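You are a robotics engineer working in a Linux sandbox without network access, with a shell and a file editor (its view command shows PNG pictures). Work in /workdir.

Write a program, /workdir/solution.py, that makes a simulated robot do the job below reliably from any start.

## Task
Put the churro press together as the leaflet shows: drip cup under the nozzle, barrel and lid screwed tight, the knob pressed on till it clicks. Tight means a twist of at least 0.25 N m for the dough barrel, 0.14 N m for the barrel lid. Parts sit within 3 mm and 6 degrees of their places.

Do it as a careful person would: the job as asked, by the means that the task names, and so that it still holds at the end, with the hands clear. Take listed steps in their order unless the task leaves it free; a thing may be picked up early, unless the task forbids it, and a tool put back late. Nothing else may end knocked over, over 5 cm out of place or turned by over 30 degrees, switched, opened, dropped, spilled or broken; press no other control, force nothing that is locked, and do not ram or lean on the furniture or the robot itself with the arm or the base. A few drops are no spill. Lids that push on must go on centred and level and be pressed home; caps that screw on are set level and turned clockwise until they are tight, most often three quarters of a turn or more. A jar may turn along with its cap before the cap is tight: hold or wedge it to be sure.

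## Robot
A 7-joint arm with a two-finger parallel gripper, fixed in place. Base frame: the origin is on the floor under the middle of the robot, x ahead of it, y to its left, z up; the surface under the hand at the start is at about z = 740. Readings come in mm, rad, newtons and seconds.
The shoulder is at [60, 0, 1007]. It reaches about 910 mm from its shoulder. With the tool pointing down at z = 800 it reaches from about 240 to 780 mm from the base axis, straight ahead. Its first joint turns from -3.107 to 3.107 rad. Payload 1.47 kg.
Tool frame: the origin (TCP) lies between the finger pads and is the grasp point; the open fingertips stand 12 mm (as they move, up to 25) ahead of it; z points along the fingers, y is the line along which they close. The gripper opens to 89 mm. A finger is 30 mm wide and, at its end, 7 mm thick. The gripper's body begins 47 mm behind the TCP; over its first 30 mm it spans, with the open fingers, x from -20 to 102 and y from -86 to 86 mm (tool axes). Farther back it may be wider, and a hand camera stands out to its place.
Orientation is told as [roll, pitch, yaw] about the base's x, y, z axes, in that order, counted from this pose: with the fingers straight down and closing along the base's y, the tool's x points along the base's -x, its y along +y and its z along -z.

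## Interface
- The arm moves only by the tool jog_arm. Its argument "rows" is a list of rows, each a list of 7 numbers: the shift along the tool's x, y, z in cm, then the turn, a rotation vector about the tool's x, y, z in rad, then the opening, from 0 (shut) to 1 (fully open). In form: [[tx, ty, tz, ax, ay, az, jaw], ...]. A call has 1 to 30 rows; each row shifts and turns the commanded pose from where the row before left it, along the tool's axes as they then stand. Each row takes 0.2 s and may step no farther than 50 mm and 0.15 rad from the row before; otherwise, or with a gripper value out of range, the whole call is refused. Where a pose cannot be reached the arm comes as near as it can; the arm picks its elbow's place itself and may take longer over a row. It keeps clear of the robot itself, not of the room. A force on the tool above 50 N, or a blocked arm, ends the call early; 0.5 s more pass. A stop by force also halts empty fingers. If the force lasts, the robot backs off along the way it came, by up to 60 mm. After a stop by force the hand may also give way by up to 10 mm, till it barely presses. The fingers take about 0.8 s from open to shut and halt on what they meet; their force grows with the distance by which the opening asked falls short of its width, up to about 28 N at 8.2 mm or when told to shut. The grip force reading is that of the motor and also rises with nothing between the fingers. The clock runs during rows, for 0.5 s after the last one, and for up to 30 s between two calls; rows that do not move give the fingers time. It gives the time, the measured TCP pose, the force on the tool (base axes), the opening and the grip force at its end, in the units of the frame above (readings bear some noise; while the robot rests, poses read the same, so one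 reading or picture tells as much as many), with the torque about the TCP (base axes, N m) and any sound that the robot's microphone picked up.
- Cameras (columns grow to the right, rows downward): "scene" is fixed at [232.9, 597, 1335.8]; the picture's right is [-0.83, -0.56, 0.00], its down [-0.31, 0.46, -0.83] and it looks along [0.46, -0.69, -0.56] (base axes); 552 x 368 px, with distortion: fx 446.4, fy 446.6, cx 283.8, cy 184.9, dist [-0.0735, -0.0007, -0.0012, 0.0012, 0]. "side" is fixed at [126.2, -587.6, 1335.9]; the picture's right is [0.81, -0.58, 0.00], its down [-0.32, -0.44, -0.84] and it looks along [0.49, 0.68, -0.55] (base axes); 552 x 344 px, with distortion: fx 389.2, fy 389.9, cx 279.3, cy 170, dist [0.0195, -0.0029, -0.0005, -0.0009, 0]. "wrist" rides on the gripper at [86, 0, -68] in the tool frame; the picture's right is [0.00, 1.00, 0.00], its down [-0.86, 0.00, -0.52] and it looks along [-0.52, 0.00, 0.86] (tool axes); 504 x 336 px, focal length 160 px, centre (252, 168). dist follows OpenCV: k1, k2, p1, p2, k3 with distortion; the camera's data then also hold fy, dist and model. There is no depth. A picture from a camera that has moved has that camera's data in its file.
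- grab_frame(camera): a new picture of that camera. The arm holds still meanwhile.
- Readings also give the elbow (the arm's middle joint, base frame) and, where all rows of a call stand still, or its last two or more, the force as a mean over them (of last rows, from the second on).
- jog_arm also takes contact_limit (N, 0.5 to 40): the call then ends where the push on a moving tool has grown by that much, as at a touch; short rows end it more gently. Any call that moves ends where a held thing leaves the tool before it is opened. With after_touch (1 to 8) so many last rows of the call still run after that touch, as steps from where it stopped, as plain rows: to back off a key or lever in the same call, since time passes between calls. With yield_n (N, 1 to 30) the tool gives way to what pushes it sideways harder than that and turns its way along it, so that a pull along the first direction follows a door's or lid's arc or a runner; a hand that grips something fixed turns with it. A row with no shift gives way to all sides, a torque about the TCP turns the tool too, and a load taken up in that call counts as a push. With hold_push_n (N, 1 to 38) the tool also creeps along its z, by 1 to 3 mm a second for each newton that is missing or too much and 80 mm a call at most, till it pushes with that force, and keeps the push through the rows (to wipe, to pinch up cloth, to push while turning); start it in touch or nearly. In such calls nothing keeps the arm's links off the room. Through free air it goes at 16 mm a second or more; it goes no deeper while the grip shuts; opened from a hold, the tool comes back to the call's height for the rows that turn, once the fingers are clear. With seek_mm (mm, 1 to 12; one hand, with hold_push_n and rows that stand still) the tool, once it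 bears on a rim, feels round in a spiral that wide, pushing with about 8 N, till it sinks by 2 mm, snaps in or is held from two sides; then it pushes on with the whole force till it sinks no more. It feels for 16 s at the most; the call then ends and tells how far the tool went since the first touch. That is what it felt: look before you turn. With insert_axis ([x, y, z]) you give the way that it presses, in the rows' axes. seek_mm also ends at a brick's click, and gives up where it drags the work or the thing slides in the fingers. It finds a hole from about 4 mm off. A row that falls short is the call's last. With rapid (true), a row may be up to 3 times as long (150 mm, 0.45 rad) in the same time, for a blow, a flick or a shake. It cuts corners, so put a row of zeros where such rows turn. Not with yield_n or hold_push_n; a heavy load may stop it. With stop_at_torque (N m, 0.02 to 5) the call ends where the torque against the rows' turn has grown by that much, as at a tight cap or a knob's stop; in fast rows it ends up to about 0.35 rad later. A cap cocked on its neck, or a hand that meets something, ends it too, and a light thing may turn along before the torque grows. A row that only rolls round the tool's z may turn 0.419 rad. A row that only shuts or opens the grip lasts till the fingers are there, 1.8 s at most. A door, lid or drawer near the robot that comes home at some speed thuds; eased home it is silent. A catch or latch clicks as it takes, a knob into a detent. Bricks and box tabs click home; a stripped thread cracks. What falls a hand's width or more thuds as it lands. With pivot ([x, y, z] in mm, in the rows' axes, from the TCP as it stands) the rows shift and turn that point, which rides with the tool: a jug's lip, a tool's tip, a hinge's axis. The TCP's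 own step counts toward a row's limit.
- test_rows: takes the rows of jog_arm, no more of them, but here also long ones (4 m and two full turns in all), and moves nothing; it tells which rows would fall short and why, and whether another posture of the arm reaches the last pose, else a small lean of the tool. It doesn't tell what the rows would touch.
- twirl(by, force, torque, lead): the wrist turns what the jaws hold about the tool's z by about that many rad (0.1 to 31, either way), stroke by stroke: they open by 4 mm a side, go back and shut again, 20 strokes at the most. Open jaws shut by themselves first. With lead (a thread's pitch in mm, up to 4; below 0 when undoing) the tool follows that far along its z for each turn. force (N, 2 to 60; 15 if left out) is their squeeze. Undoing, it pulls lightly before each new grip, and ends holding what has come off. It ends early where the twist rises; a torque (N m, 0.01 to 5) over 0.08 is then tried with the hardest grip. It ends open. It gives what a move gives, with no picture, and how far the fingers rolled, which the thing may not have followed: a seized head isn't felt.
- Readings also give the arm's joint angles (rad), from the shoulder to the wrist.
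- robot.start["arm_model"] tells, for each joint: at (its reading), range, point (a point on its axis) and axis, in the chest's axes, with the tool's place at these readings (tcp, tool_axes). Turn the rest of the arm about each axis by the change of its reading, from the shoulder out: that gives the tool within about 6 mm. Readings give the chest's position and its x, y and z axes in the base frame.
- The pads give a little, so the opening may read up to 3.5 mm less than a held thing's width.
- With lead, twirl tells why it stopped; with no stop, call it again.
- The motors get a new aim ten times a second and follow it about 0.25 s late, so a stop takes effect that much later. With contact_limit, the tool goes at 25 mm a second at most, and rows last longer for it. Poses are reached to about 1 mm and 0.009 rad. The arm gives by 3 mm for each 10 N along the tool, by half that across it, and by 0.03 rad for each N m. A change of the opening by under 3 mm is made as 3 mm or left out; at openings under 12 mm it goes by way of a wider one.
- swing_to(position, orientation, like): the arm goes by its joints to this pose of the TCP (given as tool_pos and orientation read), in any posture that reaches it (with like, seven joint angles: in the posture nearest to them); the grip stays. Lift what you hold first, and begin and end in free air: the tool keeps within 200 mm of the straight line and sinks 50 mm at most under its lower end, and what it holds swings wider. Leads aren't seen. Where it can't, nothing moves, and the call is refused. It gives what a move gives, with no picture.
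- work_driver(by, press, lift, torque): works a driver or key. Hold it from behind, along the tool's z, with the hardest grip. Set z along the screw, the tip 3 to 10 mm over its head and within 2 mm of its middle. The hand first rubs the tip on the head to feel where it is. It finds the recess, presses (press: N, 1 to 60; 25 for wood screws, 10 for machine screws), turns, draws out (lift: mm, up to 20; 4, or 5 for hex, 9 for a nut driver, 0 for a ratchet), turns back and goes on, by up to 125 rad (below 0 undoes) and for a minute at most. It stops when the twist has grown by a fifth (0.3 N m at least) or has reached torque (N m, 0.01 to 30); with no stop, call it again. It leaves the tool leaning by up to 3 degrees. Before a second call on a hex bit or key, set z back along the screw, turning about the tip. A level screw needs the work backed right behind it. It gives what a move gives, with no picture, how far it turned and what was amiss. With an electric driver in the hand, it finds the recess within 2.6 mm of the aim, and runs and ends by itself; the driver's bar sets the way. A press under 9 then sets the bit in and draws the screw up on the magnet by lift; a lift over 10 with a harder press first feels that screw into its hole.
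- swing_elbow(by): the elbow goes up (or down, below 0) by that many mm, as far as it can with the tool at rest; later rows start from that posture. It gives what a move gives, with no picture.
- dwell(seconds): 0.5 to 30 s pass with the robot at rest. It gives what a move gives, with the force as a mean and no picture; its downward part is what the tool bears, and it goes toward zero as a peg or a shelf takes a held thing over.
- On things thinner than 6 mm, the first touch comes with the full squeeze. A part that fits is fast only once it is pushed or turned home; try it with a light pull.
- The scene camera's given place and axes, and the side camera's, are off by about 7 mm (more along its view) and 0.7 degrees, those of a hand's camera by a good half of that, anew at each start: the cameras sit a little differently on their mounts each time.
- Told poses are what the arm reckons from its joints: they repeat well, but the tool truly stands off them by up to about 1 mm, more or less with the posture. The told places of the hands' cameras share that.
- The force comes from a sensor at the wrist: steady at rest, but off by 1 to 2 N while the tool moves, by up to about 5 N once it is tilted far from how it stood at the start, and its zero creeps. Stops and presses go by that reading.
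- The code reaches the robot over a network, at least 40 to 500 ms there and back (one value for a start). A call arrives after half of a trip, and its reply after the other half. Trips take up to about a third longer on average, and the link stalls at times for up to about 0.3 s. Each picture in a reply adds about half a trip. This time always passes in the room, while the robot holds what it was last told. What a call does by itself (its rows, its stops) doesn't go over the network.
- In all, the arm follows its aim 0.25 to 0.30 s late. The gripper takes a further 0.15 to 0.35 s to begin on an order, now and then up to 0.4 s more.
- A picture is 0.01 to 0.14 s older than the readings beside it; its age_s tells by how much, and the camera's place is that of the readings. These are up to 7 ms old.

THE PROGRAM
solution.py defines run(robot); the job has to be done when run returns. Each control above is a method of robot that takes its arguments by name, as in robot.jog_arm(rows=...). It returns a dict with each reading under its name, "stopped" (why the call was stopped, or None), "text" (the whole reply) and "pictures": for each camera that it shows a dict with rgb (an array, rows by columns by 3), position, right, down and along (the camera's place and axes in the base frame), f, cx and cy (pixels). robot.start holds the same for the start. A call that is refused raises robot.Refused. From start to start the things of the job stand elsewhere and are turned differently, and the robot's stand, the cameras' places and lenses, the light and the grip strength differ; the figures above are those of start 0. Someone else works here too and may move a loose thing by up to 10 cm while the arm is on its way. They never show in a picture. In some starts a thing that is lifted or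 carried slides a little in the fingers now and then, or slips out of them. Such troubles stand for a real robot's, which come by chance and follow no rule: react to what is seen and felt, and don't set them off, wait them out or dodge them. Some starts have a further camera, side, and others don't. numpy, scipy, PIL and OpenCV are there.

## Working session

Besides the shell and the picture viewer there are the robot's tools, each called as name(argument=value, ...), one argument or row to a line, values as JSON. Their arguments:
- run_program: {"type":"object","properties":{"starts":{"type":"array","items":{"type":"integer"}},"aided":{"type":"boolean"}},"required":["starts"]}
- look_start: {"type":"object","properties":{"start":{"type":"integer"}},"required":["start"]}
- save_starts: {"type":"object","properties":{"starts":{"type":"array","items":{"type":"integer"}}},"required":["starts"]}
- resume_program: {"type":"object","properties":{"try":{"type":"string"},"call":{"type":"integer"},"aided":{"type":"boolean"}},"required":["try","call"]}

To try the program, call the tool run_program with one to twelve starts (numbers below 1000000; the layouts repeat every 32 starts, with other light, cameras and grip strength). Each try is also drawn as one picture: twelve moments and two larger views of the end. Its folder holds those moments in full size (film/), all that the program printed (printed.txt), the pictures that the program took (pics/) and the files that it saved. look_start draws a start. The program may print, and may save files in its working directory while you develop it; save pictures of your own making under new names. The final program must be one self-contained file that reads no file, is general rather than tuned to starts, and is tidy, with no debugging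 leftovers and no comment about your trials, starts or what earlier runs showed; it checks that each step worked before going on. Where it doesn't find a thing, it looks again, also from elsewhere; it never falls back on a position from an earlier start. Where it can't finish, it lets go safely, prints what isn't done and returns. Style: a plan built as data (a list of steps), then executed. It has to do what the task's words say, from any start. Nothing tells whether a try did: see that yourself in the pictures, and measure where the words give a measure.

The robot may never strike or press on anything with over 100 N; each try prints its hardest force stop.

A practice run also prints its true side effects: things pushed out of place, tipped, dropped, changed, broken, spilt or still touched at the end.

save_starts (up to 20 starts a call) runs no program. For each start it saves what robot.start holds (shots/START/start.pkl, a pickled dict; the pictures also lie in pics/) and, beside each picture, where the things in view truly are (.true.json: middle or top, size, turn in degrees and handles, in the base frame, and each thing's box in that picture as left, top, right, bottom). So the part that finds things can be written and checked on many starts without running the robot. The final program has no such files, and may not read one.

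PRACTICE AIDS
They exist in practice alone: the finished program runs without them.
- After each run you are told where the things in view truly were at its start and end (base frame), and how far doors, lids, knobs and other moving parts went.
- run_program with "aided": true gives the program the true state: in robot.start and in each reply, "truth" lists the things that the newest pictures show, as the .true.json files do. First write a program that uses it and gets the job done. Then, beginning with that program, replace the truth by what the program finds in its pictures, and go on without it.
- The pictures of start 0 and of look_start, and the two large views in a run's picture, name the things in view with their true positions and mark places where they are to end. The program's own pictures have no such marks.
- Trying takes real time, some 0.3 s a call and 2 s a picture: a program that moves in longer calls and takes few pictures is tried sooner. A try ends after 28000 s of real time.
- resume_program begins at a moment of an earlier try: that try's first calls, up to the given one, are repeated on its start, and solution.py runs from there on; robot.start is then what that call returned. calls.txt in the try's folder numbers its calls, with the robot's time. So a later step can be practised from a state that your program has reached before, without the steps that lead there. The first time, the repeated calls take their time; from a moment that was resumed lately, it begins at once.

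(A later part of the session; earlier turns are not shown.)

```bash
cd /workdir && cat dev/src/1_geometry.py | sed -n 1,268p; cat dev/src/2_shapes.py
```

```text
"""Puts the churro press together, finding its parts with the hand camera.

The job is the list PLAN near the end of this file, and run() works through it.
Lengths are in mm, angles in rad and forces in N; places are in the robot's base frame.
"""
import re
from contextlib import suppress
from dataclasses import dataclass, replace
from itertools import product

import cv2
import numpy as np
from scipy.ndimage import gaussian_filter, map_coordinates
from scipy.spatial.transform import Rotation

PI = np.pi
UP = np.array([0.0, 0.0, 1.0])
TABLE = 740.0


# ------------------------------------------------------------------ geometry

def turn(vector):
    return Rotation.from_rotvec(vector).as_matrix()


def heading(angle):
    return np.array([np.cos(angle), np.sin(angle), 0.0])


def wrap(angle, period=2 * PI):
    return (angle + period / 2) % period - period / 2


def length(vectors):
    return np.linalg.norm(vectors, axis=-1)


@dataclass(frozen=True)
class Frame:
    """A place p with axes R (as columns)."""
    p: np.ndarray
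    R: np.ndarray

    @staticmethod
    def upright(p, yaw=0.0):
        return Frame(np.array(p, float), turn(yaw * UP))

    def __call__(self, points):
        return np.asarray(points, float) @ self.R.T + self.p

    def __matmul__(self, other):
        return Frame(self(other.p), self.R @ other.R)

    def local(self, points):
        return (points - self.p) @ self.R

    def inverse(self):
        return Frame(-self.p @ self.R, self.R.T)

    def nudged(self, step):
        """Shifted by step[:3] and turned about its own origin by step[3:] hundredths of a rad."""
        return Frame(self.p + step[:3], turn(step[3:] / 100) @ self.R)

    @property
    def yaw(self):
        return np.arctan2(self.R[1, 0], self.R[0, 0])

    @property
    def tilt(self):
        return np.arccos(np.clip(self.R[2, 2], -1, 1))


def slab(start, way, low, high):
    """The stretch of start + t * way that lies between low and high."""
    way = np.where(np.abs(way) < 1e-9, 1e-9, way)
    a, b = (low - start) / way, (high - start) / way
    return np.minimum(a, b), np.maximum(a, b)


def segment(a, b, spacing):
    count = int(np.clip(length(b - a) / spacing, 3, 36))
    share = (np.arange(count)[:, None] + 0.5) / count
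    return a + share * (b - a), np.tile((b - a) / length(b - a), (count, 1))


def circle(middle, radius, spacing):
    angles = np.linspace(0, 2 * PI, int(np.clip(2 * PI * radius / spacing, 12, 72)), endpoint=False)
    out = np.stack([np.cos(angles), np.sin(angles), 0 * angles], 1)
    return middle + radius * out, np.cross(UP, out)


@dataclass(frozen=True)
class Tube:
    """An upright cylinder, perhaps bored; lines names those of its edges that show in a picture."""
    radius: float
    bottom: float
    top: float
    bore: float = 0.0
    lines: tuple = ("top", "bore", "foot", "mouth", "sides")
    x: float = 0.0
    y: float = 0.0

    def edges(self, eye, spacing):
        rims = {"top": (self.radius, self.top), "bore": (self.bore, self.top),
                "foot": (self.radius, self.bottom), "mouth": (self.bore, self.bottom)}
        found = [circle(np.array([self.x, self.y, z]), radius, spacing)
                 for name, (radius, z) in rims.items() if name in self.lines and radius > 0]
        away = np.hypot(eye[0] - self.x, eye[1] - self.y)
        if "sides" in self.lines and away > 1.2 * self.radius:
            for sign in (-1, 1):
                angle = np.arctan2(eye[1] - self.y, eye[0] - self.x) + sign * np.arccos(self.radius / away)
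                side = self.radius * heading(angle) + (self.x, self.y, 0)
                found.append(segment(side + self.bottom * UP, side + self.top * UP, 1.5 * spacing))
        return found

    def hides(self, points, eye, grow):
        way = eye - points
        first, last = slab(points[:, 2], way[:, 2], self.bottom - grow, self.top + grow)
        first, last = np.maximum(first, 0), np.minimum(last, 1)
        start, way = points[:, :2] - (self.x, self.y), way[:, :2]
        nearest = np.clip(-(start * way).sum(1) / ((way * way).sum(1) + 1e-9), first, last)
        radii = [length(start + t[:, None] * way) for t in (nearest, first, last)]
        return (first < last) & (radii[0] < self.radius + grow) & (np.maximum(*radii[1:]) > self.bore - grow)

    def distance(self, points):
        radial = length(points[..., :2] - (self.x, self.y)) - self.radius
        axial = np.maximum(self.bottom - points[..., 2], points[..., 2] - self.top)
        return np.hypot(np.maximum(radial, 0), np.maximum(axial, 0)) + np.minimum(np.maximum(radial, axial), 0)

    def skin(self):
        heights = np.linspace(self.bottom, self.top, 2 + int((self.top - self.bottom) / 20))
        return np.vstack([circle(np.array([self.x, self.y, z]), self.radius, 14)[0] for z in heights])

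    def face(self):
        """Points on the top face."""
        shares = (0.5,) if self.radius - self.bore < 9 else (0.35, 0.7)
        return np.vstack([circle(np.array([self.x, self.y, self.top]), self.bore + s * (self.radius - self.bore), 5)[0]
                          for s in shares])

    def coat(self):
        """Points all over the outside, away from the edges."""
        heights = np.linspace(self.bottom, self.top, 3 + int((self.top - self.bottom) / 35))[1:-1]
        return np.vstack([self.face(), self.face() + (self.bottom - self.top) * UP,
                          *(circle(np.array([self.x, self.y, z]), self.radius, 4)[0] for z in heights)])


@dataclass(frozen=True)
class Ball(Tube):
    """A flattened ball that fills a cylinder; only the upper half of its outline shows."""

    def unit(self, points, grow=0.0):
        half = (self.top - self.bottom) / 2
        return (points - (self.top - half) * UP) / (np.array([self.radius, self.radius, half]) + grow)

    def edges(self, eye, spacing):
        eye, half = self.unit(eye), (self.top - self.bottom) / 2
        axes = Rotation.align_vectors([eye], [UP])[0].as_matrix().T * (self.radius, self.radius, half)
        points, tangents = circle(UP / length(eye), np.sqrt(1 - length(eye) ** -2), spacing / self.radius)
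        shows = points @ axes[:, 2] > 0
        return [(points[shows] @ axes + (self.top - half) * UP, tangents[shows] @ axes)]

    def hides(self, points, eye, grow):
        start, way = self.unit(points, grow), self.unit(eye, grow) - self.unit(points, grow)
        nearest = np.clip(-(start * way).sum(1) / (way * way).sum(1), 0, 1)
        return length(start + nearest[:, None] * way) < 1

    def coat(self):
        half = (self.top - self.bottom) / 2
        return np.vstack([circle((self.top - half + half * np.sin(angle)) * UP, self.radius * np.cos(angle), 4)[0]
                          for angle in (-0.5, 0.2, 0.7, 1.2)])


@dataclass(frozen=True)
class Block:
    """A box, given by its spans along x, y and z."""
    x: tuple
    y: tuple
    z: tuple
    lines: tuple = ("top", "foot")

    @property
    def spans(self):
        return np.sort([self.x, self.y, self.z], 1).T.astype(float)

    @property
    def top(self):
        return max(self.z)

    def outline(self, z, spacing):
        corners = [np.array([self.x[i], self.y[j], z], float) for i, j in ((0, 0), (1, 0), (1, 1), (0, 1))]
        return [segment(corners[k - 1], corners[k], spacing) for k in range(4)]

    def edges(self, eye, spacing):
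        return [line for name, z in zip(("foot", "top"), self.z) if name in self.lines
                for line in self.outline(z, spacing)]

    def hides(self, points, eye, grow):
        low, high = self.spans
        first, last = slab(points, eye - points, low - grow, high + grow)
        return np.maximum(first.max(1), 0) < np.minimum(last.min(1), 1)

    def distance(self, points):
        low, high = self.spans
        out = np.maximum(low - points, points - high)
        return length(np.maximum(out, 0)) + np.minimum(out.max(-1), 0)

    def skin(self):
        low, high = self.spans
        grid = np.array(list(product(*(np.linspace(a, b, 2 + int((b - a) / 13)) for a, b in zip(low, high)))))
        return grid[((grid == low) | (grid == high)).any(1)]

    def face(self):
        low, high = self.spans
        return np.array([[*(low + (u, v, 0) * (high - low))[:2], self.top]
                         for u, v in product(np.linspace(0.1, 0.9, 8), np.linspace(0.15, 0.85, 6))])

    def coat(self):
        return np.vstack([self.face(), self.face() + (min(self.z) - self.top) * UP,
                          *(points for points, _ in self.outline(np.mean(self.z), 20))])


@dataclass(frozen=True)
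class Rim(Block):
    """The low wall round a tray."""
    WALL = 8

    def hides(self, points, eye, grow):
        return np.zeros(len(points), bool)

    def distance(self, points):
        low, high = self.spans
        inside = np.minimum(points - low, high - points)[..., :2].min(-1)
        return np.maximum(super().distance(points), inside - self.WALL)


@dataclass(frozen=True)
class Mapped:
    """A solid as it looks when it is turned or squashed by a matrix, then shifted."""
    solid: object
    matrix: np.ndarray
    shift: np.ndarray = 0.0

    @property
    def top(self):
        return self.skin()[:, 2].max()

    def forth(self, points):
        return points @ self.matrix.T + self.shift

    def back(self, points):
        return (points - self.shift) @ np.linalg.inv(self.matrix).T

    def edges(self, eye, spacing):
        return [(self.forth(points), tangents @ self.matrix.T)
                for points, tangents in self.solid.edges(self.back(eye), spacing)]

    def hides(self, points, eye, grow):
        return self.solid.hides(self.back(points), self.back(eye), grow)

    def skin(self):
        return self.forth(self.solid.skin())

    def face(self):
        return self.forth(self.solid.face())

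    def coat(self):
        return self.forth(self.solid.coat())


# ------------------------------------------------------------------ the things

# Middle and spread of each colour in (red - green) / sum, (green - blue) / sum and log brightness.
COLOURS = {"red": ((0.29, 0.015, 4.7), (0.14, 0.04, 0.9)), "white": ((0.0, 0.0, 5.35), (0.04, 0.04, 0.55)),
           "brass": ((0.10, 0.22, 4.6), (0.06, 0.06, 0.7)), "orange": ((0.21, 0.135, 4.7), (0.07, 0.04, 0.65)),
           "wood": ((0.055, 0.095, 5.4), (0.045, 0.05, 0.3)), "black": ((0.0, 0.0, 3.6), (0.05, 0.05, 0.7)),
           "steel": ((0.02, 0.01, 5.1), (0.05, 0.05, 0.7)), "slate": ((-0.02, -0.02, 4.7), (0.04, 0.04, 0.6)),
           "paper": ((0.0, 0.0, 5.2), (0.04, 0.04, 0.4)), "rosy": ((0.05, 0.015, 4.7), (0.05, 0.04, 0.7))}


@dataclass(frozen=True)
class Shape:
    """Solids about the middle of a thing's underside. It is searched for by the top face of the first."""
    colour: str
    solids: tuple
    period: float = 0.0      # the turn after which it looks the same again; 0 for round things
    rest: float = 4.0        # height of its underside over the table, as it is laid out
    shiny: bool = False      # glare may take its colour away
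    faint: bool = False      # its outline is too faint between the fingers to tell its distance
    axis: tuple = None       # the way that it is long, if it is
    falls: tuple = ()        # the turns from upright, as rotation vectors, with which it may come to rest after a fall

    @property
    def height(self):
        return max(solid.top for solid in self.solids)

    def distance(self, points):
        return np.min([solid.distance(points) for solid in self.solids], 0)

    def skin(self):
        return np.vstack([solid.skin() for solid in self.solids])


UPRIGHT, ON_SIDE, ON_HEAD = (0, 0, 0), (0, PI / 2, 0), (0, PI, 0)
# The stand's origin lies under its collar; its x axis points to the front, where the cup goes in.
STAND = Shape("red", period=2 * PI, rest=0.0, solids=(
    Block((-49.5, 85.3), (-80, 80), (0, 10.5), lines=("top",)),
    Tube(33, 64, 94, bore=27.5, lines=("top", "bore", "sides")),
    Tube(33, 64, 91.8, bore=25.3, lines=("bore",)),
    Tube(33, 64, 72, bore=15, lines=()),
    Tube(8, 12, 84, y=60, lines=("top",)),
    Tube(8, 12, 84, y=-60, lines=("top",)),
    Block((-7, 7), (32, 60), (66, 82), lines=()),
    Block((-7, 7), (-60, -32), (66, 82), lines=()),
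    Block((-33, 28), (30, 34), (12, 20), lines=()),
    Block((-33, 28), (-34, -30), (12, 20), lines=())))
CUP = Shape("white", (Tube(28, 0, 18, bore=24.8, lines=("top", "bore")), Tube(26, 0, 2, lines=("foot",))),
            falls=(ON_HEAD, ON_SIDE))
SHADED_CUP = replace(CUP, colour="rosy")
NOZZLE = Shape("brass", (Tube(24.5, 11.5, 18, bore=8, lines=("top", "foot")), Tube(12, 0, 11.5, lines=())),
               falls=((0, 0.75, 0), ON_HEAD, ON_SIDE))
RING = Shape("orange", (Tube(24.5, 0, 6, bore=16.7),), rest=12.0)
SUNK_RING = Shape("orange", (replace(RING.solids[0], lines=("bore",)),))
BARREL = Shape("steel", (Tube(24.5, 0, 110, bore=21.8),), axis=(0, 0, 1), falls=(ON_SIDE,))
ROD = Shape("steel", (Tube(3.2, 139, 166, lines=("top", "sides")), Tube(4.8, 16, 139, lines=("sides",))))
PLUNGER = Shape("white", (Tube(20.5, 0, 16), *ROD.solids), axis=(0, 0, 1), falls=((0, 1.69, 0),))
LID = Shape("red", falls=(ON_HEAD, ON_SIDE), solids=(
    Tube(29, 10, 19, bore=7, lines=("top", "bore", "mouth")),
    Tube(29, 0, 19, bore=25.5, lines=("foot", "mouth", "sides"))))
HANDLE = Shape("wood", period=PI, axis=(1, 0, 0), falls=((PI / 2, 0, 0),), solids=(
    Block((-60, 60), (-11, 11), (0, 18)), Tube(6, 0, 17.9, bore=3.9, lines=("bore",))))
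KNOB = Shape("black", faint=True, falls=((0, 1.43, 0),), solids=(
    Ball(13.1, 8.7, 24.3), Tube(10.8, 0, 10, lines=("foot", "sides"))))
PLATE_TOP, TRAY_FLOOR, TRAY_GREY = 14.0, 4.0, (108, 111, 114)
TRAY = Shape("slate", (Rim((-130, 130), (-100, 100), (0, 13), lines=("foot",)),), period=PI, rest=0.0)
LEAFLET_FOOT = Shape("paper", (Block((0, 20), (-210, 210), (0, 1), lines=("top",)),), period=PI, rest=0.0)
LEAFLET = Shape("paper", (Block((0, 40), (-215, 215), (0, 320)),))
LEAFLET_LEAN = 0.58


def fingertip(opening):
    """How far the fingertips stand ahead of the TCP."""
    return np.sqrt(55 ** 2 - (opening / 2 - 9) ** 2) - 29.9


def fingers(opening):
    """The fingers with their links, in the tool frame."""
    half, tip = opening / 2, fingertip(opening)
    return [Block((-width, width), (side * half, side * (half + thick)), (tip - far, tip - near), lines=())
            for side in (-1, 1)
            for width, thick, near, far in ((15, 7.5, 0, 18), (15, 14, 18, 42), (12, 26, 42, 62), (12, 42, 62, 95))]


HAND_BODY = (Block((-21, 21), (-50, 50), (-77, -46)), Block((-34, 34), (-52, 52), (-170, -77)),
             Block((-56, -30), (-22, 22), (-130, -80)), Block((20, 85), (-10, 10), (-115, -77)),
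             Block((68, 102), (-18, 18), (-88, -50)))


@dataclass(frozen=True)
class Pads:
    """The outline of the finger pads as the hand camera sees it."""
    opening: float
    LINES = np.array([((11, 0, -2.4), (-11, 0, -2.4)), ((-14, 0, -6), (-14, 0, -34)), ((15, 3, -2.2), (15, 5.5, -2.2)),
                      ((15, 7.7, -4), (15, 7.7, -16)), ((15, 8.8, -22), (15, 8.8, -40))])

    def edges(self, eye, spacing):
        lines = self.LINES + (0, self.opening / 2, fingertip(self.opening))
        return [segment(*(line * (1, side, 1)), spacing) for line in lines for side in (-1, 1)]

    def hides(self, points, eye, grow):
        return np.zeros(len(points), bool)


@dataclass(eq=False)
class Thing:
    name: str
    shape: Shape
    pose: Frame = None

    @property
    def middle(self):
        return self.pose(self.shape.height / 2 * UP)

    @property
    def fallen(self):
        return self.pose is not None and self.pose.tilt > 0.12

    def skin(self):
        return self.pose(self.shape.skin())

    def distance(self, points):
        return self.shape.distance(self.pose.local(points))

    def lengthwise(self):
        """Shifts along a long thing that lies flat, which leave its long edges where they are."""
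        axis = self.pose.R @ (self.shape.axis or UP * 0)
        return [way * axis for way in range(-50, 51, 10) if way and length(axis[:2]) > 0.8]

    def covers(self, point):
        """Whether the thing lies over or under a point; the stand's plate is left out, as things may lie on it."""
        x, y, _ = self.pose.local(point)
        solids = self.shape.solids[self.shape is STAND:]
        return any(solid.distance(np.array([x, y, solid.top - 0.5])) < 3 for solid in solids)
```

```bash
cd /workdir && cat dev/src/3_vision.py dev/src/4_arm.py
```

```text
# ------------------------------------------------------------------ seeing

PLAIN, SURE, LIKELY = 0.45, 0.22, 0.17    # levels of Sight.merit
# How a thing may be off its supposed pose, as rows for Sight.fit.
ON_LEVEL = np.diag([5, 5, 0, 0, 0, 5])
RESTING = np.diag([5, 5, 1.5, 0, 0, 5])
ANYHOW = np.diag([5, 5, 4, 8, 8, 8])
WIDE_REACHES = (5, 5, 3.5, 2.2, 1.5)


def camera_frame(picture):
    u, _, v = np.linalg.svd(np.stack([picture[axis] for axis in ("right", "down", "along")], 1))
    return Frame(np.array(picture["position"], float), u @ v)


def likeness(rgb, colour, gains, shade=1.0):
    """How well pixels fit a named colour, from 0 to 1, once they are scaled by the gains."""
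    red, green, blue = np.moveaxis(rgb * gains, -1, 0)
    total = red + green + blue + 30
    traits = np.stack([(red - green) / total, (green - blue) / total, np.log(shade * total / 3)], -1)
    middle, spread = COLOURS[colour]
    glare = 0.35 * (rgb.max(-1) > 235)
    return np.maximum(np.exp(-0.5 * (((traits - middle) / spread) ** 2).sum(-1)), glare)


class View:
    """A picture of the hand camera; rig is that camera's told pose on the tool."""
    PALM = (30, 0, -47)     # the gripper's body fills the picture below this point of the tool frame

    def __init__(self, picture, rig, opening):
        self.image = gaussian_filter(picture["rgb"].astype(np.float32), (0.6, 0.6, 0))
        self.focal, self.middle = picture["f"], np.array([picture["cx"], picture["cy"]]) - 0.5
        self.told = camera_frame(picture)
        self.tool = self.told @ rig.inverse()
        self.hand = Thing("fingers", Shape("black", (*fingers(opening), Pads(opening))), self.tool)
        self.earlier = None     # a view of the bare background from the same place

    def pixels(self, camera, points):
        seen = camera.local(points)
        return self.middle + self.focal * seen[..., :2] / np.maximum(seen[..., 2:], 1.0)

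    def frames(self, camera, points):
        """Which points lie inside the picture."""
        column, row = np.moveaxis(self.pixels(camera, points), -1, 0)
        return ((camera.local(points)[..., 2] > 20) & (row > 4) & (row < self.pixels(camera, self.tool(self.PALM))[1])
                & (column > 4) & (column < self.image.shape[1] - 5))

    def colours(self, pixels):
        where = [pixels[..., 1], pixels[..., 0]]
        return np.stack([map_coordinates(self.image[..., k], where, order=1, mode="nearest") for k in range(3)], -1)

    def edges(self, pixels, normals, reach):
        """Offset (px) of the best colour edge along each normal, and how far it can be trusted (0 to 1)."""
        grain = max(0.25, reach / 10)
        steps = grain * np.arange(-np.ceil(reach / grain) - 4, np.ceil(reach / grain) + 5)
        colours = self.colours(pixels[:, None] + normals[:, None] * steps[:, None])
        slope, steps = length(colours[:, 4:] - colours[:, :-4]), steps[2:-2]
        peaks = (slope[:, 1:-1] >= slope[:, 2:]) & (slope[:, 1:-1] > slope[:, :-2])
        worth = slope[:, 1:-1] * peaks * np.exp(-(steps[1:-1] / reach) ** 2)
        rows, best = np.arange(len(pixels)), worth.argmax(1) + 1
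        before, peak, after = (slope[rows, best + k] for k in (-1, 0, 1))
        between = np.clip(0.5 * (before - after) / np.minimum(before - 2 * peak + after, -1e-6), -1, 1)
        faint = 2.2 + 0.045 * colours.mean((1, 2))
        return steps[best] + grain * between, peaks.any(1) * peak ** 2 / (peak ** 2 + faint ** 2)


class Sight:
    """Finds things in views and measures them by their edges."""

    def __init__(self):
        self.mount = Frame.upright((0, 0, 0))     # where the camera truly sits, in its told frame
        self.gains = np.ones(3)                   # what evens out its colour cast and brightness

    def camera(self, view):
        return view.told @ self.mount

    def visible(self, view, thing, points, others):
        camera = self.camera(view)
        free = view.frames(camera, points)
        for other in {thing, view.hand, *others} - {None} if thing is not view.hand else ():
            local, eye = other.pose.local(points), other.pose.local(camera.p)
            for solid in other.shape.solids:
                free &= ~solid.hides(local, eye, -0.15 if other is thing else 0.6)
        return free

    def match(self, view, thing, others, reach):
        """The thing's visible edge points (in its own frame), each with the edge found next to it."""
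        camera = self.camera(view)
        eye = thing.pose.local(camera.p)
        spacing = 3 * length(eye) / view.focal
        points, tangents = (np.vstack(rows) for rows in zip(
            *(line for solid in thing.shape.solids for line in solid.edges(eye, spacing))))
        free = self.visible(view, thing, thing.pose(points), others)
        points, tangents = points[free], tangents[free]
        pixels = view.pixels(camera, thing.pose(points))
        along = view.pixels(camera, thing.pose(points + 0.1 * tangents)) - pixels
        normals = along[:, ::-1] * (1, -1) / (length(along)[:, None] + 1e-9)
        offset, trust = view.edges(pixels, normals, reach)
        return points, normals, pixels + normals * offset[:, None], trust, offset

    def fit(self, views, freedoms, others=(), mount=None, reaches=(3.5, 2.2, 1.5, 1.2)):
        """Moves things till their edges lie on those in the views.

        freedoms tells for each thing how it may move: six rows of steps as for Frame.nudged, each as
        large as is plausible. With mount, such rows for the camera, that is fitted along with them.
        """
        things = list(freedoms)
        others = {*things, *others}
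        starts, mount_start = [thing.pose for thing in things], self.mount
        bases = [*freedoms.values(), np.zeros((6, 6)) if mount is None else mount]
        state = np.zeros((len(bases), 6))
        for reach in reaches:
            matches = [(view, thing, self.match(view, thing, others, reach))
                       for view in views for thing in things + [view.hand] * (mount is not None)]
            for _ in range(3):
                normal, pull = np.eye(state.size), -state.ravel()
                for view, thing, (points, normals, found, trust, _) in matches:
                    camera, pose = self.camera(view), thing.pose
                    seen = camera.local(pose(points))
                    miss = ((view.pixels(camera, pose(points)) - found) * normals).sum(1)
                    slope = np.c_[normals, -(normals * seen[:, :2]).sum(1) / seen[:, 2]] * view.focal / seen[:, 2:]
                    rows = np.zeros((len(points), *state.shape))
                    rows[:, -1] = -np.c_[slope, np.cross(seen, slope) / 100] @ bases[-1].T
                    if thing in freedoms:
                        way = slope @ camera.R.T
                        twist = np.cross(points @ pose.R.T, way) / 100
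                        rows[:, things.index(thing)] = np.c_[way, twist] @ freedoms[thing].T
                    rows = rows.reshape(-1, state.size)
                    weight = 2 * trust / (1 + (miss / (0.25 * reach)) ** 2)
                    normal += rows.T @ (weight[:, None] * rows)
                    pull = pull - rows.T @ (weight * miss)
                state += np.linalg.solve(normal, pull).reshape(state.shape)
                for thing, start, base, amounts in zip(things, starts, bases, state):
                    thing.pose = start.nudged(amounts @ base)
                self.mount = mount_start.nudged(state[-1] @ bases[-1])

    def marks(self, views, thing, others):
        """How well the views bear out each of the thing's visible edge points, in place and direction, from 0 to 1."""
        marks = []
        for view in views:
            _, normals, found, trust, offset = self.match(view, thing, others, 1.2)
            across, along = (length(view.colours(found + way) - view.colours(found - way))
                             for way in (0.5 * normals, normals[:, ::-1] * (1.5, -1.5)))
            marks.extend(trust * np.exp(-offset ** 2) * across ** 2 / (across ** 2 + 1.8 * along ** 2 + 1e-9))
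        return np.array(marks)

    def support(self, views, thing, others=()):
        """The share of the thing's visible edges that the views bear out; 0 if too little of it shows."""
        marks = self.marks(views, thing, others)
        return marks.sum() / max(len(marks), 16)

    def find_mount(self, views):
        """Places the camera on the hand by the outline of the open fingers."""
        tries = []
        for shift in product((-5, 5), (0,), (-12, 0, 12)):
            self.mount = Frame.upright(shift)
            self.fit(views, {}, mount=np.diag([6, 6, 10, 0, 0, 1.0]), reaches=(10, 7, 5, 3, 2))
            tries.append((sum(self.support([view], view.hand) for view in views), self.mount))
        self.mount = max(tries, key=lambda entry: entry[0])[1]

    def balance(self, views, trays):
        """Takes the camera's colour cast and brightness from the grey of the trays."""
        points = np.vstack([tray.pose(TRAY.solids[0].face()) for tray in trays])
        rgb = np.vstack([view.colours(view.pixels(self.camera(view), points[self.visible(view, None, points, ())]))
                         for view in views])
        self.gains = TRAY_GREY / np.clip(np.median(rgb, 0), 65, 185)

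    def blot(self, view, things):
        """Paints some things out of a view, which leaves the background."""
        for thing in things:
            pixels = view.pixels(self.camera(view), thing.skin()).astype(np.int32)
            cv2.fillConvexPoly(view.image, cv2.convexHull(pixels), (999, 999, 999))

    def resemblance(self, view, points, colour, shades=(1.0,)):
        """How well the view has a colour at some points, from 0 to 1; what is known background does not count."""
        rgb = view.colours(view.pixels(self.camera(view), points))
        marks = np.max([likeness(rgb, colour, self.gains, shade) for shade in shades], 0)
        if view.earlier:
            before = view.earlier.colours(view.earlier.pixels(self.camera(view.earlier), points))
            marks = marks * np.minimum(np.abs(np.log((rgb + 20) / (before + 20))).max(-1) / 0.2, 1) ** 2
        return marks

    def tint(self, views, thing, others=()):
        """How well the visible part of the thing's first solid has its colour, in the light or in the hand's shade."""
        points, marks = thing.pose(thing.shape.solids[0].coat()), []
        for view in views:
            shades = (1.0, 2.0) if length(thing.pose.p - view.tool.p) < 230 else (1.0,)
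            shown = points[self.visible(view, thing, points, others)]
            marks.extend(self.resemblance(view, shown, thing.shape.colour, shades))
        return sum(marks) / max(len(marks), 4)

    def plan_view(self, views, grid, colour, others):
        """Maps of the views on a level grid: two that tell the strength and direction of edges, and one of a colour."""
        maps, cover, coarse = 0.0, 0.0, grid[::4, ::4]
        for view in views:
            rgb = view.colours(view.pixels(self.camera(view), grid))
            dx, dy = np.gradient(rgb, axis=(0, 1))
            xx, xy, yy = (gaussian_filter((a * b).sum(-1), 0.8) for a, b in ((dx, dx), (dx, dy), (dy, dy)))
            shown = self.visible(view, None, coarse.reshape(-1, 3), others).reshape(coarse.shape[:2])
            shown = np.kron(shown, np.ones((4, 4)))[:grid.shape[0], :grid.shape[1]]
            traits = [(yy - xx) / (xx + yy + 60), -2 * xy / (xx + yy + 60), self.resemblance(view, grid, colour)]
            maps, cover = maps + shown * np.stack(traits), cover + shown
        return (maps / np.maximum(cover, 1)).astype(np.float32)

    def guesses(self, views, shape, height, area, count, others=(), fall=UPRIGHT):
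        """The likeliest poses of a shape that rests at a height in an area, by its outline and colour from above."""
        lie, aslant = turn(fall), abs(np.sin(length(fall))) > 0.1
        solids = [Mapped(solid, lie) for solid in shape.solids[:None if aslant else 1]]
        lines = [line for solid in solids for line in solid.edges(1e4 * UP, 1.0) if len(line[0]) > 1]
        outline, tangents = (np.vstack(rows) for rows in zip(*lines))
        shares = np.concatenate([length(np.gradient(points[:, :2], axis=0)).clip(0, 8) for points, _ in lines])
        middle = np.r_[(outline.min(0) + outline.max(0))[:2] / 2, (shape.skin() @ lie.T)[:, 2].min()]
        outline, inside = outline - middle, (solids[0].coat() if aslant else solids[0].face()) - middle
        extent = length(outline[:, :2]).max()
        cell = 2.0 if extent < 70 else 3.0
        size = int(extent / cell) + 2
        level = height + (outline[:, 2].mean() if aslant else outline[:, 2].max())
        grid = np.stack(np.meshgrid(*(np.arange(a - size * cell, b + size * cell, cell) for a, b in zip(*area)),
                                    [level], indexing="ij"), -1)[:, :, 0]
        maps = self.plan_view(views, grid, shape.colour, others)

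        def average(layer, points, weights):
            kernel = np.zeros((2 * size + 1, 2 * size + 1), np.float32)
            np.add.at(kernel, tuple(np.round(points[:, :2] / cell).astype(int).T + size), weights)
            return cv2.filter2D(maps[layer], -1, kernel)[size:-size, size:-size]

        span = PI if aslant else PI / 2
        yaws = np.arange(-span, span, 2 * cell / extent) if aslant or shape.period else np.zeros(1)
        scores, shares = [], shares / shares.sum()
        for yaw in yaws:
            axes, angles = turn(yaw * UP).T, 2 * (np.arctan2(tangents[:, 1], tangents[:, 0]) + yaw)
            edge = sum(average(k, outline @ axes, shares * wave(angles)) for k, wave in enumerate((np.cos, np.sin)))
            scores.append(np.maximum(edge, 0) * (0.1 + average(2, inside @ axes, 1 / len(inside))))
        best, which, places = np.max(scores, 0), np.argmax(scores, 0), grid[size:-size, size:-size, :2]
        poses = []
        for _ in range(count):
            peak = np.unravel_index(best.argmax(), best.shape)
            for flip in (0, PI) if shape.period > PI else (0,):
                poses.append(Frame.upright((*places[peak], height), yaws[which[peak]] + flip) @ Frame(-middle, lie))
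            best[length(places - places[peak]) < 0.7 * extent] = 0
        return poses

    def merit(self, views, thing, others):
        """How surely the thing is where it is supposed to be; SURE or more if it is."""
        least = 0.8 if thing.shape.shiny else 0.3
        return self.support(views, thing, others) * min(1.0, least + 2 * self.tint(views, thing, others))

    def choose(self, views, thing, others, poses, freedom, reaches, sure=SURE):
        """Fits the thing from some poses, the likeliest first, and gives it the best outcome if that is a sure one."""
        others = [other for other in others if other is not thing]
        best, found = -1.0, None
        for pose in poses:
            guess = replace(thing, pose=pose)
            self.fit(views, {guess: freedom}, others, reaches=reaches)
            merit = self.merit(views, guess, others)
            if merit > best + 0.04:
                best, found = merit, guess.pose
        if best >= sure:
            thing.pose = found
        return best >= sure

    def confirm(self, views, thing, others, freedom=RESTING, shifts=(0,), sure=SURE):
        """Refines the thing's pose if it is about where it was supposed to be, or at one of the shifts from there."""
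        poses = [Frame(thing.pose.p + shift, thing.pose.R) for shift in (*shifts, *thing.lengthwise())]
        return self.choose(views, thing, others, poses, freedom, (5, 3.5, 2.2, 1.5, 1.2), sure)

    def search(self, views, thing, others, area, fallen=False, sure=SURE, barred=()):
        """Looks for the thing in an area, but not at the barred places; with fallen also for one that lies over."""
        others = [other for other in others if other is not thing]
        poses = self.guesses(views, thing.shape, TABLE + thing.shape.rest, area, 5, others)
        for fall in thing.shape.falls if fallen else ():
            poses += self.guesses(views, thing.shape, TABLE + TRAY_FLOOR, area, 4, others, fall)
        middles = [replace(thing, pose=pose).middle for pose in poses]
        poses = [pose for pose, middle in zip(poses, middles) if not any(other.covers(middle) for other in others)
                 and all(length(middle - place) > 20 for place in barred)]
        freedom = ANYHOW if fallen else np.diag([5, 5, 5, 0, 0, 5])
        return self.choose(views, thing, others, poses, freedom, WIDE_REACHES, sure)

    def study(self, views, thing, others, gap_under):
        """Works out from close views how a thing lies about its supposed middle; False if it isn't there."""
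        shape, others = thing.shape, [other for other in others if other is not thing]
        centre = Frame.upright(-shape.height / 2 * UP)
        extent = length(centre(shape.skin())).max()
        along = thing.pose.R[:, 0 if shape.period else 2]
        yaws = np.arctan2(along[1], along[0]) + np.arange(0, 2 * PI, PI / 4 if extent < 40 else PI)
        lies = [turn(yaw * UP) @ turn(fall) for fall in (UPRIGHT, *shape.falls)
                for yaw in yaws[:None if abs(np.sin(length(fall))) > 0.1 else 1]]
        starts = [(lies[0], np.diag([5, 5, 4, 0, 0, 8]), 1.15)]
        for lie in [*lies, thing.pose.R]:
            axes = lie.T[1:] if shape.period else lie.T[:2]
            freedom = np.r_[ANYHOW[:3], np.c_[np.zeros((2, 3)), 8 * axes], np.zeros((1, 6))]
            starts += [(turn(min(8 / extent, 0.3) * axis) @ lie, freedom, 1.0) for axis in (0 * UP, *axes, *-axes)]
        tries = []
        for lie, freedom, favour in starts:
            guess = replace(thing, pose=Frame(thing.middle, lie) @ centre)
            self.fit(views, {guess: freedom}, others, reaches=(7, *WIDE_REACHES, 1.2))
            evidence = np.maximum((self.marks(views, guess, others) - 0.15).sum(), 1e-3)
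            tries.append((favour * evidence / (1 + (gap_under(guess) / 6) ** 2), guess))
        best = max(tries, key=lambda entry: entry[0])[1]
        thing.pose = best.pose
        return self.merit(views, best, others) >= SURE


# ------------------------------------------------------------------ moving

SHOULDER = np.array([60.0, 0.0, 1007.0])
WRIST = np.array([0.0, 0.0, -247.0])    # in the tool frame
ARM_RADIUS = 52.0
WRIST_ROOM = 145.0      # how high the wrist has to stay over the table, as its housing may hang down
ELBOW_UP = [0, 0, 0, 1.6, 0, 1.6, 0]    # joint angles
WIDE = 88.7     # the gripper's full opening
GIVE = 0.29     # mm that the arm gives, at the least, for each newton along the tool


class Setback(Exception):
    """Something did not go as planned; the step may be tried again."""


def azimuth(point):
    return np.arctan2(point[1] - SHOULDER[1], point[0] - SHOULDER[0])


@dataclass(frozen=True)
class Stance:
    """A pose of the tool, fingers down. The camera is on the side it is facing; lean swings the tips that way."""
    p: np.ndarray
    facing: float
    lean: float = 0.0

    @property
    def frame(self):
        return Frame(self.p, turn(self.facing * UP) @ turn((0, -self.lean, 0)) @ np.diag([1.0, -1.0, -1.0]))

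    @staticmethod
    def putting(point, place, facing, lean=0.0):
        """The stance that puts a point of the tool frame at a place."""
        return Stance(place - Stance(np.zeros(3), facing, lean).frame(point), facing, lean)

    def moved(self, shift):
        return replace(self, p=self.p + shift)

    def toward(self, other, share):
        return Stance(self.p + share * (other.p - self.p), self.facing + share * (other.facing - self.facing),
                      self.lean + share * (other.lean - self.lean))

    def path(self, other, spacing):
        """Stances on the straight way to another; no part of the hand goes much over spacing between them."""
        way = length(other.p - self.p) + 100 * np.hypot(other.facing - self.facing, other.lean - self.lean)
        count = int(way / spacing) + 1
        return [self.toward(other, (k + 1) / count) for k in range(count)]

    def arm_line(self):
        """Points along the middle of the wrist and the forearm, where these lie lowest."""
        wrist = self.frame(WRIST)
        toward = (SHOULDER - wrist) / length(SHOULDER - wrist)
        return np.array([self.frame((0, 0, -205)), *(wrist + way * toward for way in range(0, 300, 40))])

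    def slack(self):
        """How much farther the arm could stretch."""
        x, y, z = self.frame.local(SHOULDER) - WRIST
        return 649 - np.hypot(z, np.hypot(x, y) - 76)

    def reachable(self):
        wrist = self.frame(WRIST)
        clear = length(wrist[:2]) > 280 and wrist[2] > TABLE + WRIST_ROOM
        return clear and self.slack() > 7 and abs(self.facing - azimuth(self.p)) < 2.3

    def drawn_in(self):
        """The nearest stance toward the robot that the arm can stretch to."""
        stance = self
        while stance.slack() < 9 and stance.p[0] > 300:
            stance = stance.moved(-4 * heading(azimuth(self.p)))
        return stance


class Arm:
    """The robot's controls in terms of stances."""

    def __init__(self, robot):
        self.robot = robot
        self.clicked = False    # whether a click was heard since this was last cleared
        self.read(robot.start)
        self.jaw = min(self.opening, WIDE)
        self.rigs = [self.tool.inverse() @ camera_frame(robot.start["pictures"]["wrist"])]

    def read(self, reply):
        axes = Rotation.from_euler("xyz", reply["orientation"]).as_matrix() @ np.diag([-1.0, 1.0, -1.0])
        self.tool = Frame(np.array(reply["tool_pos"], float), axes)
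        self.opening, self.pinch, self.joints = reply["opening"], reply["finger_force"], reply["joint angles"]
        self.force = np.array(reply.get("mean force", reply["wrist_force"]), float)
        self.stopped = reply["stopped"]
        self.clicked |= bool(re.search("heard:.*(snap|click)", reply["text"]))

    @property
    def stance(self):
        rough = azimuth(self.tool.p) - self.joints[4] - self.joints[6]
        facing = np.arctan2(self.tool.R[0, 1], -self.tool.R[1, 1])
        return Stance(self.tool.p, rough + wrap(facing - rough), np.arcsin(self.tool.R[2, 0]))

    def look(self):
        """A view of the hand camera. Each one adds to what is known of that camera's told pose on the tool."""
        picture = self.robot.grab_frame(camera="wrist")["pictures"]["wrist"]
        self.rigs.append(self.tool.inverse() @ camera_frame(picture))
        axes = Rotation.from_matrix([rig.R for rig in self.rigs]).mean().as_matrix()
        view = View(picture, Frame(np.mean([rig.p for rig in self.rigs], 0), axes), self.opening)
        self.tool = view.tool
        return view

    def jog(self, steps, **options):
        """Runs steps (shift in mm and turn, both in the tool's axes) till they end or one is stopped."""
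        rows = [[*(float(mm) / 10 for mm in step[:3]), *map(float, step[3:]), self.jaw / WIDE] for step in steps]
        for first in range(0, len(rows), 30):
            self.read(self.robot.jog_arm(rows=rows[first:first + 30], **options))
            if self.stopped:
                return

    def steps(self, goal, pace):
        start = self.stance
        swing = np.hypot(goal.facing - start.facing, goal.lean - start.lean)
        count = int(max(length(goal.p - start.p) / pace, swing / 0.12)) + 1
        frames = [self.tool] + [start.toward(goal, (k + 1) / count).frame for k in range(count)]
        changes = [a.inverse() @ b for a, b in zip(frames, frames[1:])]
        return [np.r_[change.p, Rotation.from_matrix(change.R).as_rotvec()] for change in changes]

    def move(self, goal, pace=35.0):
        """Goes straight to a stance through free air."""
        for _ in range(3):
            self.jog(self.steps(goal, pace) + [np.zeros(6)])
            if self.stopped:
                raise Setback(f"the arm was stopped: {self.stopped}")
            if length(self.tool.p - goal.p) < 4:
                return
        raise Setback("the arm did not get where it was sent")

    def settle(self, goal, point=(0, 0, 0), within=0.8):
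        """Trims the pose till a point of the tool frame is right over the place it has in the goal."""
        for _ in range(4):
            miss = goal.frame(point) - self.tool(point)
            askew = Rotation.from_matrix(self.tool.R.T @ goal.frame.R).as_rotvec()
            if length(miss[:2]) < within and abs(miss[2]) < 1 and length(askew) < 0.016:
                return
            askew *= 0.8 * (length(askew) > 0.013)
            gain = 0.6 if length(miss) < 1.5 else 1.0
            self.jog([np.r_[gain * miss @ self.tool.R - np.cross(askew, point), askew], np.zeros(6)])
            if self.stopped:
                raise Setback(f"the arm was stopped: {self.stopped}")

    def feel(self, shift, pace=2.0, limit=4.0):
        """Shifts the tool slowly; True if it met something on the way."""
        count = int(length(shift) / pace) + 1
        self.jog([np.r_[shift @ self.tool.R / count, 0, 0, 0]] * count, contact_limit=limit)
        if self.stopped and "as much as was asked" not in self.stopped:
            raise Setback(f"the arm was stopped: {self.stopped}")
        return bool(self.stopped)

    def press(self, force, rows=5, **options):
        """Pushes straight down."""
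        self.jog([np.zeros(6)] * rows, hold_push_n=force, insert_axis=(-UP @ self.tool.R).tolist(), **options)

    def press_till_click(self, limit):
        """Pushes down harder and harder, up to a limit, and eases off again."""
        down, depth = np.r_[-UP @ self.tool.R, 0, 0, 0], 0.0
        while not self.clicked and self.force[2] < limit - 3 and depth < 60:
            step = min(GIVE * (limit - self.force[2]), 6)
            self.jog([step / 2 * down] * 2 + [np.zeros(6)] * 2)
            depth += step
            if self.stopped:
                return
        self.jog([-depth / 5 * down] * 5)

    def grip(self, opening):
        self.jaw = min(opening, WIDE)
        self.jog([np.zeros(6)])

    def tighten(self, torque, lead):
        """Turns what is between the fingers clockwise, stroke by stroke; True if the twist rose to the torque."""
        for _ in range(3):
            self.read(self.robot.twirl(by=16, force=25, torque=torque, lead=lead))
            self.jaw = min(self.opening, WIDE)
            if self.stopped:
                break
        return "torque" in (self.stopped or "")

    def wound_up(self):
        """Whether the joints have drifted toward the ends of their ranges."""
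        return max(abs(self.joints[2]), abs(self.joints[4])) > 1.1 or self.joints[5] < -0.3 or abs(self.joints[6]) > 2.8

    def unwind(self, goal):
        """Swings to a stance with the elbow up and the other joints near the middle of their ranges."""
        angles = Rotation.from_matrix(goal.frame.R @ np.diag([-1.0, 1.0, -1.0])).as_euler("xyz")
        self.read(self.robot.swing_to(position=goal.p.tolist(), orientation=angles.tolist(), like=ELBOW_UP))
```

```bash
cd /workdir && cat dev/e11.py; echo ------; cat dev/exp.sh dev/build.sh dev/harness.py; echo -----; cat dev/e12.py; ls; ls tries 2>/dev/null | tail -30
```

```text
def run(robot):
    robot.start=dict(robot.start); robot.start['pictures']=robot.grab_frame(camera='wrist')['pictures']
    robot.start.update({k:v for k,v in robot.dwell(seconds=.5).items() if k!='pictures'})
    j=Job(robot,PARTS.values()); j.arm.jaw=WIDE; j.rise(90)
    done=[PLAN[2].part,PLAN[3].part]; j.mounted=[j.things[p.name] for p in done]; keep=j.mounted
    j.survey()
    for p in done: j.things[p.name].shape=p.fitted or p.shape; j.things[p.name].pose=Frame.upright(j.seat(p),0)
    j.measure_stand(); j.things['sealing ring'].pose=None
    ok=go_on(j,4,5); robot.grab_frame(camera='wrist'); print(ok,truth('ring'))
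------
#!/bin/bash
# usage: dev/exp.sh file.py  -> clean + file (defines run) + harness
cd /workdir; cat dev/src/[0-9]*.py $1 dev/harness.py > solution.py
#!/bin/bash
cd /workdir; cat dev/src/[0-9]*.py > dev/clean.py
if [ "$1" = final ]; then cp dev/clean.py solution.py; else cat dev/clean.py dev/harness.py > solution.py; fi
python -c "import ast;ast.parse(open('solution.py').read())" && python -m pyflakes dev/clean.py 2>/dev/null; wc -l solution.py


# ======================= development harness =======================
import pickle as _pk, time as _tm, traceback as _tb
np.set_printoptions(suppress=True,precision=1,linewidth=200)
_LOG=[]; _TR={}
def _brief(r):
    skip=('t:','tool_pos','orientation','wrist_force','moment','opening','finger_force','joint','elbow','chest','mean force','stopped')
    ex=[l for l in r['text'].split('\n') if not l.startswith(skip)]
    return f"t{r['t']} {r['tool_pos']} {r['orientation']} F{r.get('mean force',r['wrist_force'])} o{r['opening']} g{r['finger_force']} {r['stopped'] or ''} {ex or ''}"
class _Robot:
    def __init__(s,r): s.r=r; s.start=r.start; s.Refused=r.Refused; s.n=0; s.last=r.start; s.shots=[]
    def __getattr__(s,name):
        def call(**kw):
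            if _J: _ST[s.n]=_snap(_J[0])
            r=getattr(s.r,name)(**kw); s.n+=1
            for t in r.get('truth',[]) or []: _TR[t['name']]=t
            if name=='grab_frame':
                s.shots.append({'pictures':r['pictures'],'truth':r.get('truth'),'state':s.last,'rig':_snap(_J[0])['rig'] if _J else None,'call':s.n}); _say(f'#{s.n} PIC {len(s.shots)-1}')
            else:
                s.last=r; _say(f"#{s.n} {name[:4]}{len(kw.get('rows',[]))} {({k:v for k,v in kw.items() if k not in('rows','insert_axis')}) or ''} {_brief(r)}")
            return r
        return call
_F=open('log.txt','w')
def _say(*a): print(*a,file=_F,flush=True)
def _err(thing):
    t=_TR.get({'stand':'press stand','press':'press stand'}.get(thing.name,thing.name))
    if t is None or thing.pose is None: return ""
    if not hasattr(thing.shape.solids[0],"top"): thing=replace(thing,shape=RING)
    c=thing.pose((18,0,47) if thing.name in('stand','press') else (0,0,thing.shape.height/2))
    return f"err{c-np.array(t['centre'])} true{t['centre']} y{t['yaw']:.0f} tilt{t['tilt']}"
def _enc(sh):
    N={k:v for k,v in globals().items() if isinstance(v,Shape)}
    def so(x):
        if isinstance(x,Mapped): return (so(x.solid),x.matrix,x.shift)
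        return next((k,i) for k,v in N.items() for i,y in enumerate(v.solids) if y is x)
    return next((k for k,v in N.items() if v is sh),None) or ('STAND' if len(sh.solids)>1 else 'RING',[so(x) for x in sh.solids],sh.shiny)
def _wrap_sight(name):
    f=getattr(Sight,name)
    def g(self,views,thing,others,*a,**k):
        before=thing.pose; m=[]; me=Sight.merit
        def merit(s,v,t,o):
            x=me(s,v,t,o); m.append(f"{s.support(v,t,o):.2f}/{s.tint(v,t,o):.2f}"); return x
        Sight.merit=merit
        ok=f(self,views,thing,others,*a,**k); Sight.merit=me
        p=thing.pose
        _say(f"     {name} {thing.name} {'ok' if ok else 'FAILED'} {' '.join(m[:6])}",*([] if p is None else [p.p,f"y{np.degrees(p.yaw):.1f} tilt{np.degrees(p.tilt):.1f}",'' if before is None else f"d{p.p-before.p}",_err(thing)]))
        _LOG.append((name,len(_R[0].shots)-1,len(views),thing.name,ok,mvec(self.mount),{t.name:(t.pose.p,t.pose.R,_enc(t.shape)) for t in [*others,thing] if t.pose is not None},None if before is None else (before.p,before.R)))
        return ok
    setattr(Sight,name,g)
def mvec(m): return np.r_[m.p,Rotation.from_matrix(m.R).as_rotvec()*100]
_wrap_sight('confirm'); _wrap_sight('search'); _wrap_sight('study')
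def _wrap_job(name):
    f=getattr(Job,name)
    def g(self,*a,**k):
        _say(f"== {name} {getattr(a[0],'name','') if a else ''}"); return f(self,*a,**k)
    setattr(Job,name,g)
for _n in ('pick','present','insert','inspect','find','let_go','recover','turn_up','put_down','examine','take','coax','measure_stand'):
    if hasattr(Job,_n): _wrap_job(_n)
_J=[]; _ST={}
_ji=Job.__init__
def _jinit(s,*a): _ji(s,*a); _J[:]=[s]
Job.__init__=_jinit
def _snap(j):
    f=lambda p:None if p is None else (p.p,p.R)
    return dict(mount=f(j.sight.mount),things={n:f(t.pose) for n,t in j.things.items()},trays=[f(t.pose) for t in j.trays],leaflet=j.leaflet and f(j.leaflet.pose),
        measured=j.measured,mounted=[t.name for t in j.mounted],placed=j.placed and j.placed.name,held=j.held and j.held.name,grip=f(j.grip),clicked=j.arm.clicked,jaw=j.arm.jaw,rig=(np.mean([r.p for r in j.arm.rigs],0),Rotation.from_matrix([r.R for r in j.arm.rigs]).mean().as_matrix()),misread=j.misread)
PARTS={s.part.name.split()[-1]:s.part for s in PLAN if s.part}
def restore(robot,run,call,st=None):
    st=st or _pk.load(open(f'/workdir/runs/{run}/states.pkl','rb'))[call]; F=lambda e:None if e is None else Frame(*e)
    robot.start=dict(robot.start); robot.start['pictures']=robot.grab_frame(camera='wrist')['pictures']
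    if 'tool_pos' not in robot.start: robot.start.update({k:v for k,v in robot.dwell(seconds=.5).items() if k!='pictures'})
    j=Job(robot,PARTS.values()); j.sight.mount=F(st['mount']); j.arm.rigs=[F(st['rig'])]*30; j.misread=st.get('misread'); j.arm.jaw=st['jaw']
    for n,e in st['things'].items(): j.things[n].pose=F(e)
    j.trays=[Thing('tray',TRAY,F(e)) for e in st['trays']]; j.leaflet=st['leaflet'] and Thing('leaflet',LEAFLET,F(st['leaflet']))
    j.measured=st['measured']; j.arm.clicked=st['clicked']; j.grip=F(st['grip']); j.mounted=[j.things[n] for n in st['mounted']]
    j.placed=j.things.get(st['placed']); j.held=j.things.get(st['held'])
    for p in PARTS.values():
        if j.things[p.name] in j.press(): j.things[p.name].shape=p.fitted or p.shape
    return j
def go_on(job,first,last=99):
    for step in PLAN[first:last]:
        if not carry_out(job,step,(Setback,job.arm.robot.Refused)): print('gave up',step.what); return False
    return True
def truth(n):
    t=next(v for k,v in _TR.items() if k.endswith(n)); return t['centre'],t['tilt']
_si=Setback.__init__
def _sinit(s,*a): _say('!!!! SETBACK',*a); Exception.__init__(s,*a)
Setback.__init__=_sinit
_run=run; _R=[None]
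def run(robot):
    r=_R[0]=_Robot(robot); t0=_tm.process_time()
    try: _run(r)
    except Exception: _say(_tb.format_exc()); print(_tb.format_exc()[-600:])
    finally:
        _pk.dump(r.shots,open('shots.pkl','wb')); _pk.dump(_LOG,open('fits.pkl','wb')); _pk.dump(_ST,open('states.pkl','wb')); _pk.dump(robot.start,open('start.pkl','wb'))
        print('calls',r.n,'pics',len(r.shots),'cpu',round(_tm.process_time()-t0))
_pf=Job.in_collar
def _perches(self,part,views):
    ok=_pf(self,part,views); t=self.things[part.name]; o=[x for x in self.known() if x is not t]
    _say('     in_collar',ok,f"{self.sight.support(views,t,o):.2f}/{self.sight.tint(views,t,o):.2f} gap {self.gap_under(t):.1f}",t.pose.p,f"tilt{np.degrees(t.pose.tilt):.1f}",_err(t)); return ok
Job.in_collar=_perches
-----
import os,json
def run(robot):
    c=json.load(open('/workdir/dev/e12.json')); j=restore(robot,c['run'],c['call']); a=j.arm
    k=[s.part and s.part.name for s in PLAN].index(j.held.name); P=PLAN[k].part; rng=np.random.default_rng()
    r,ang=rng.uniform(*c['r']),rng.uniform(*c['ang'])*rng.choice([-1,1]); place=j.stand.pose(r*heading(ang)); place[2]=TABLE+j.underside()+3
    j.rise(4); a.move(j.carrying(place,a.stance.facing).drawn_in(),10.); a.grip(a.opening+14)
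    robot.dwell(seconds=1); robot.grab_frame(camera='wrist'); c0=robot.n; _say('@@@@ dropped',r,ang)
    try: j.recover(P)
    except Setback as e: print('recover:',e)
    fell=truth(P.name); print(P.name,'fell to',np.round(j.stand.pose.local(np.array(fell[0]))),'tilt',fell[1])
    globals().update(TRIES=c.get("tries",4)); ok=go_on(j,k,k+1); robot.grab_frame(camera='wrist'); t=truth(P.name); print('  ',ok,np.round(np.array(t[0])-j.seat(P,0)),t[1],robot.n-c0,'calls')
dev
pics
runs
shots
solution.py
start0
```

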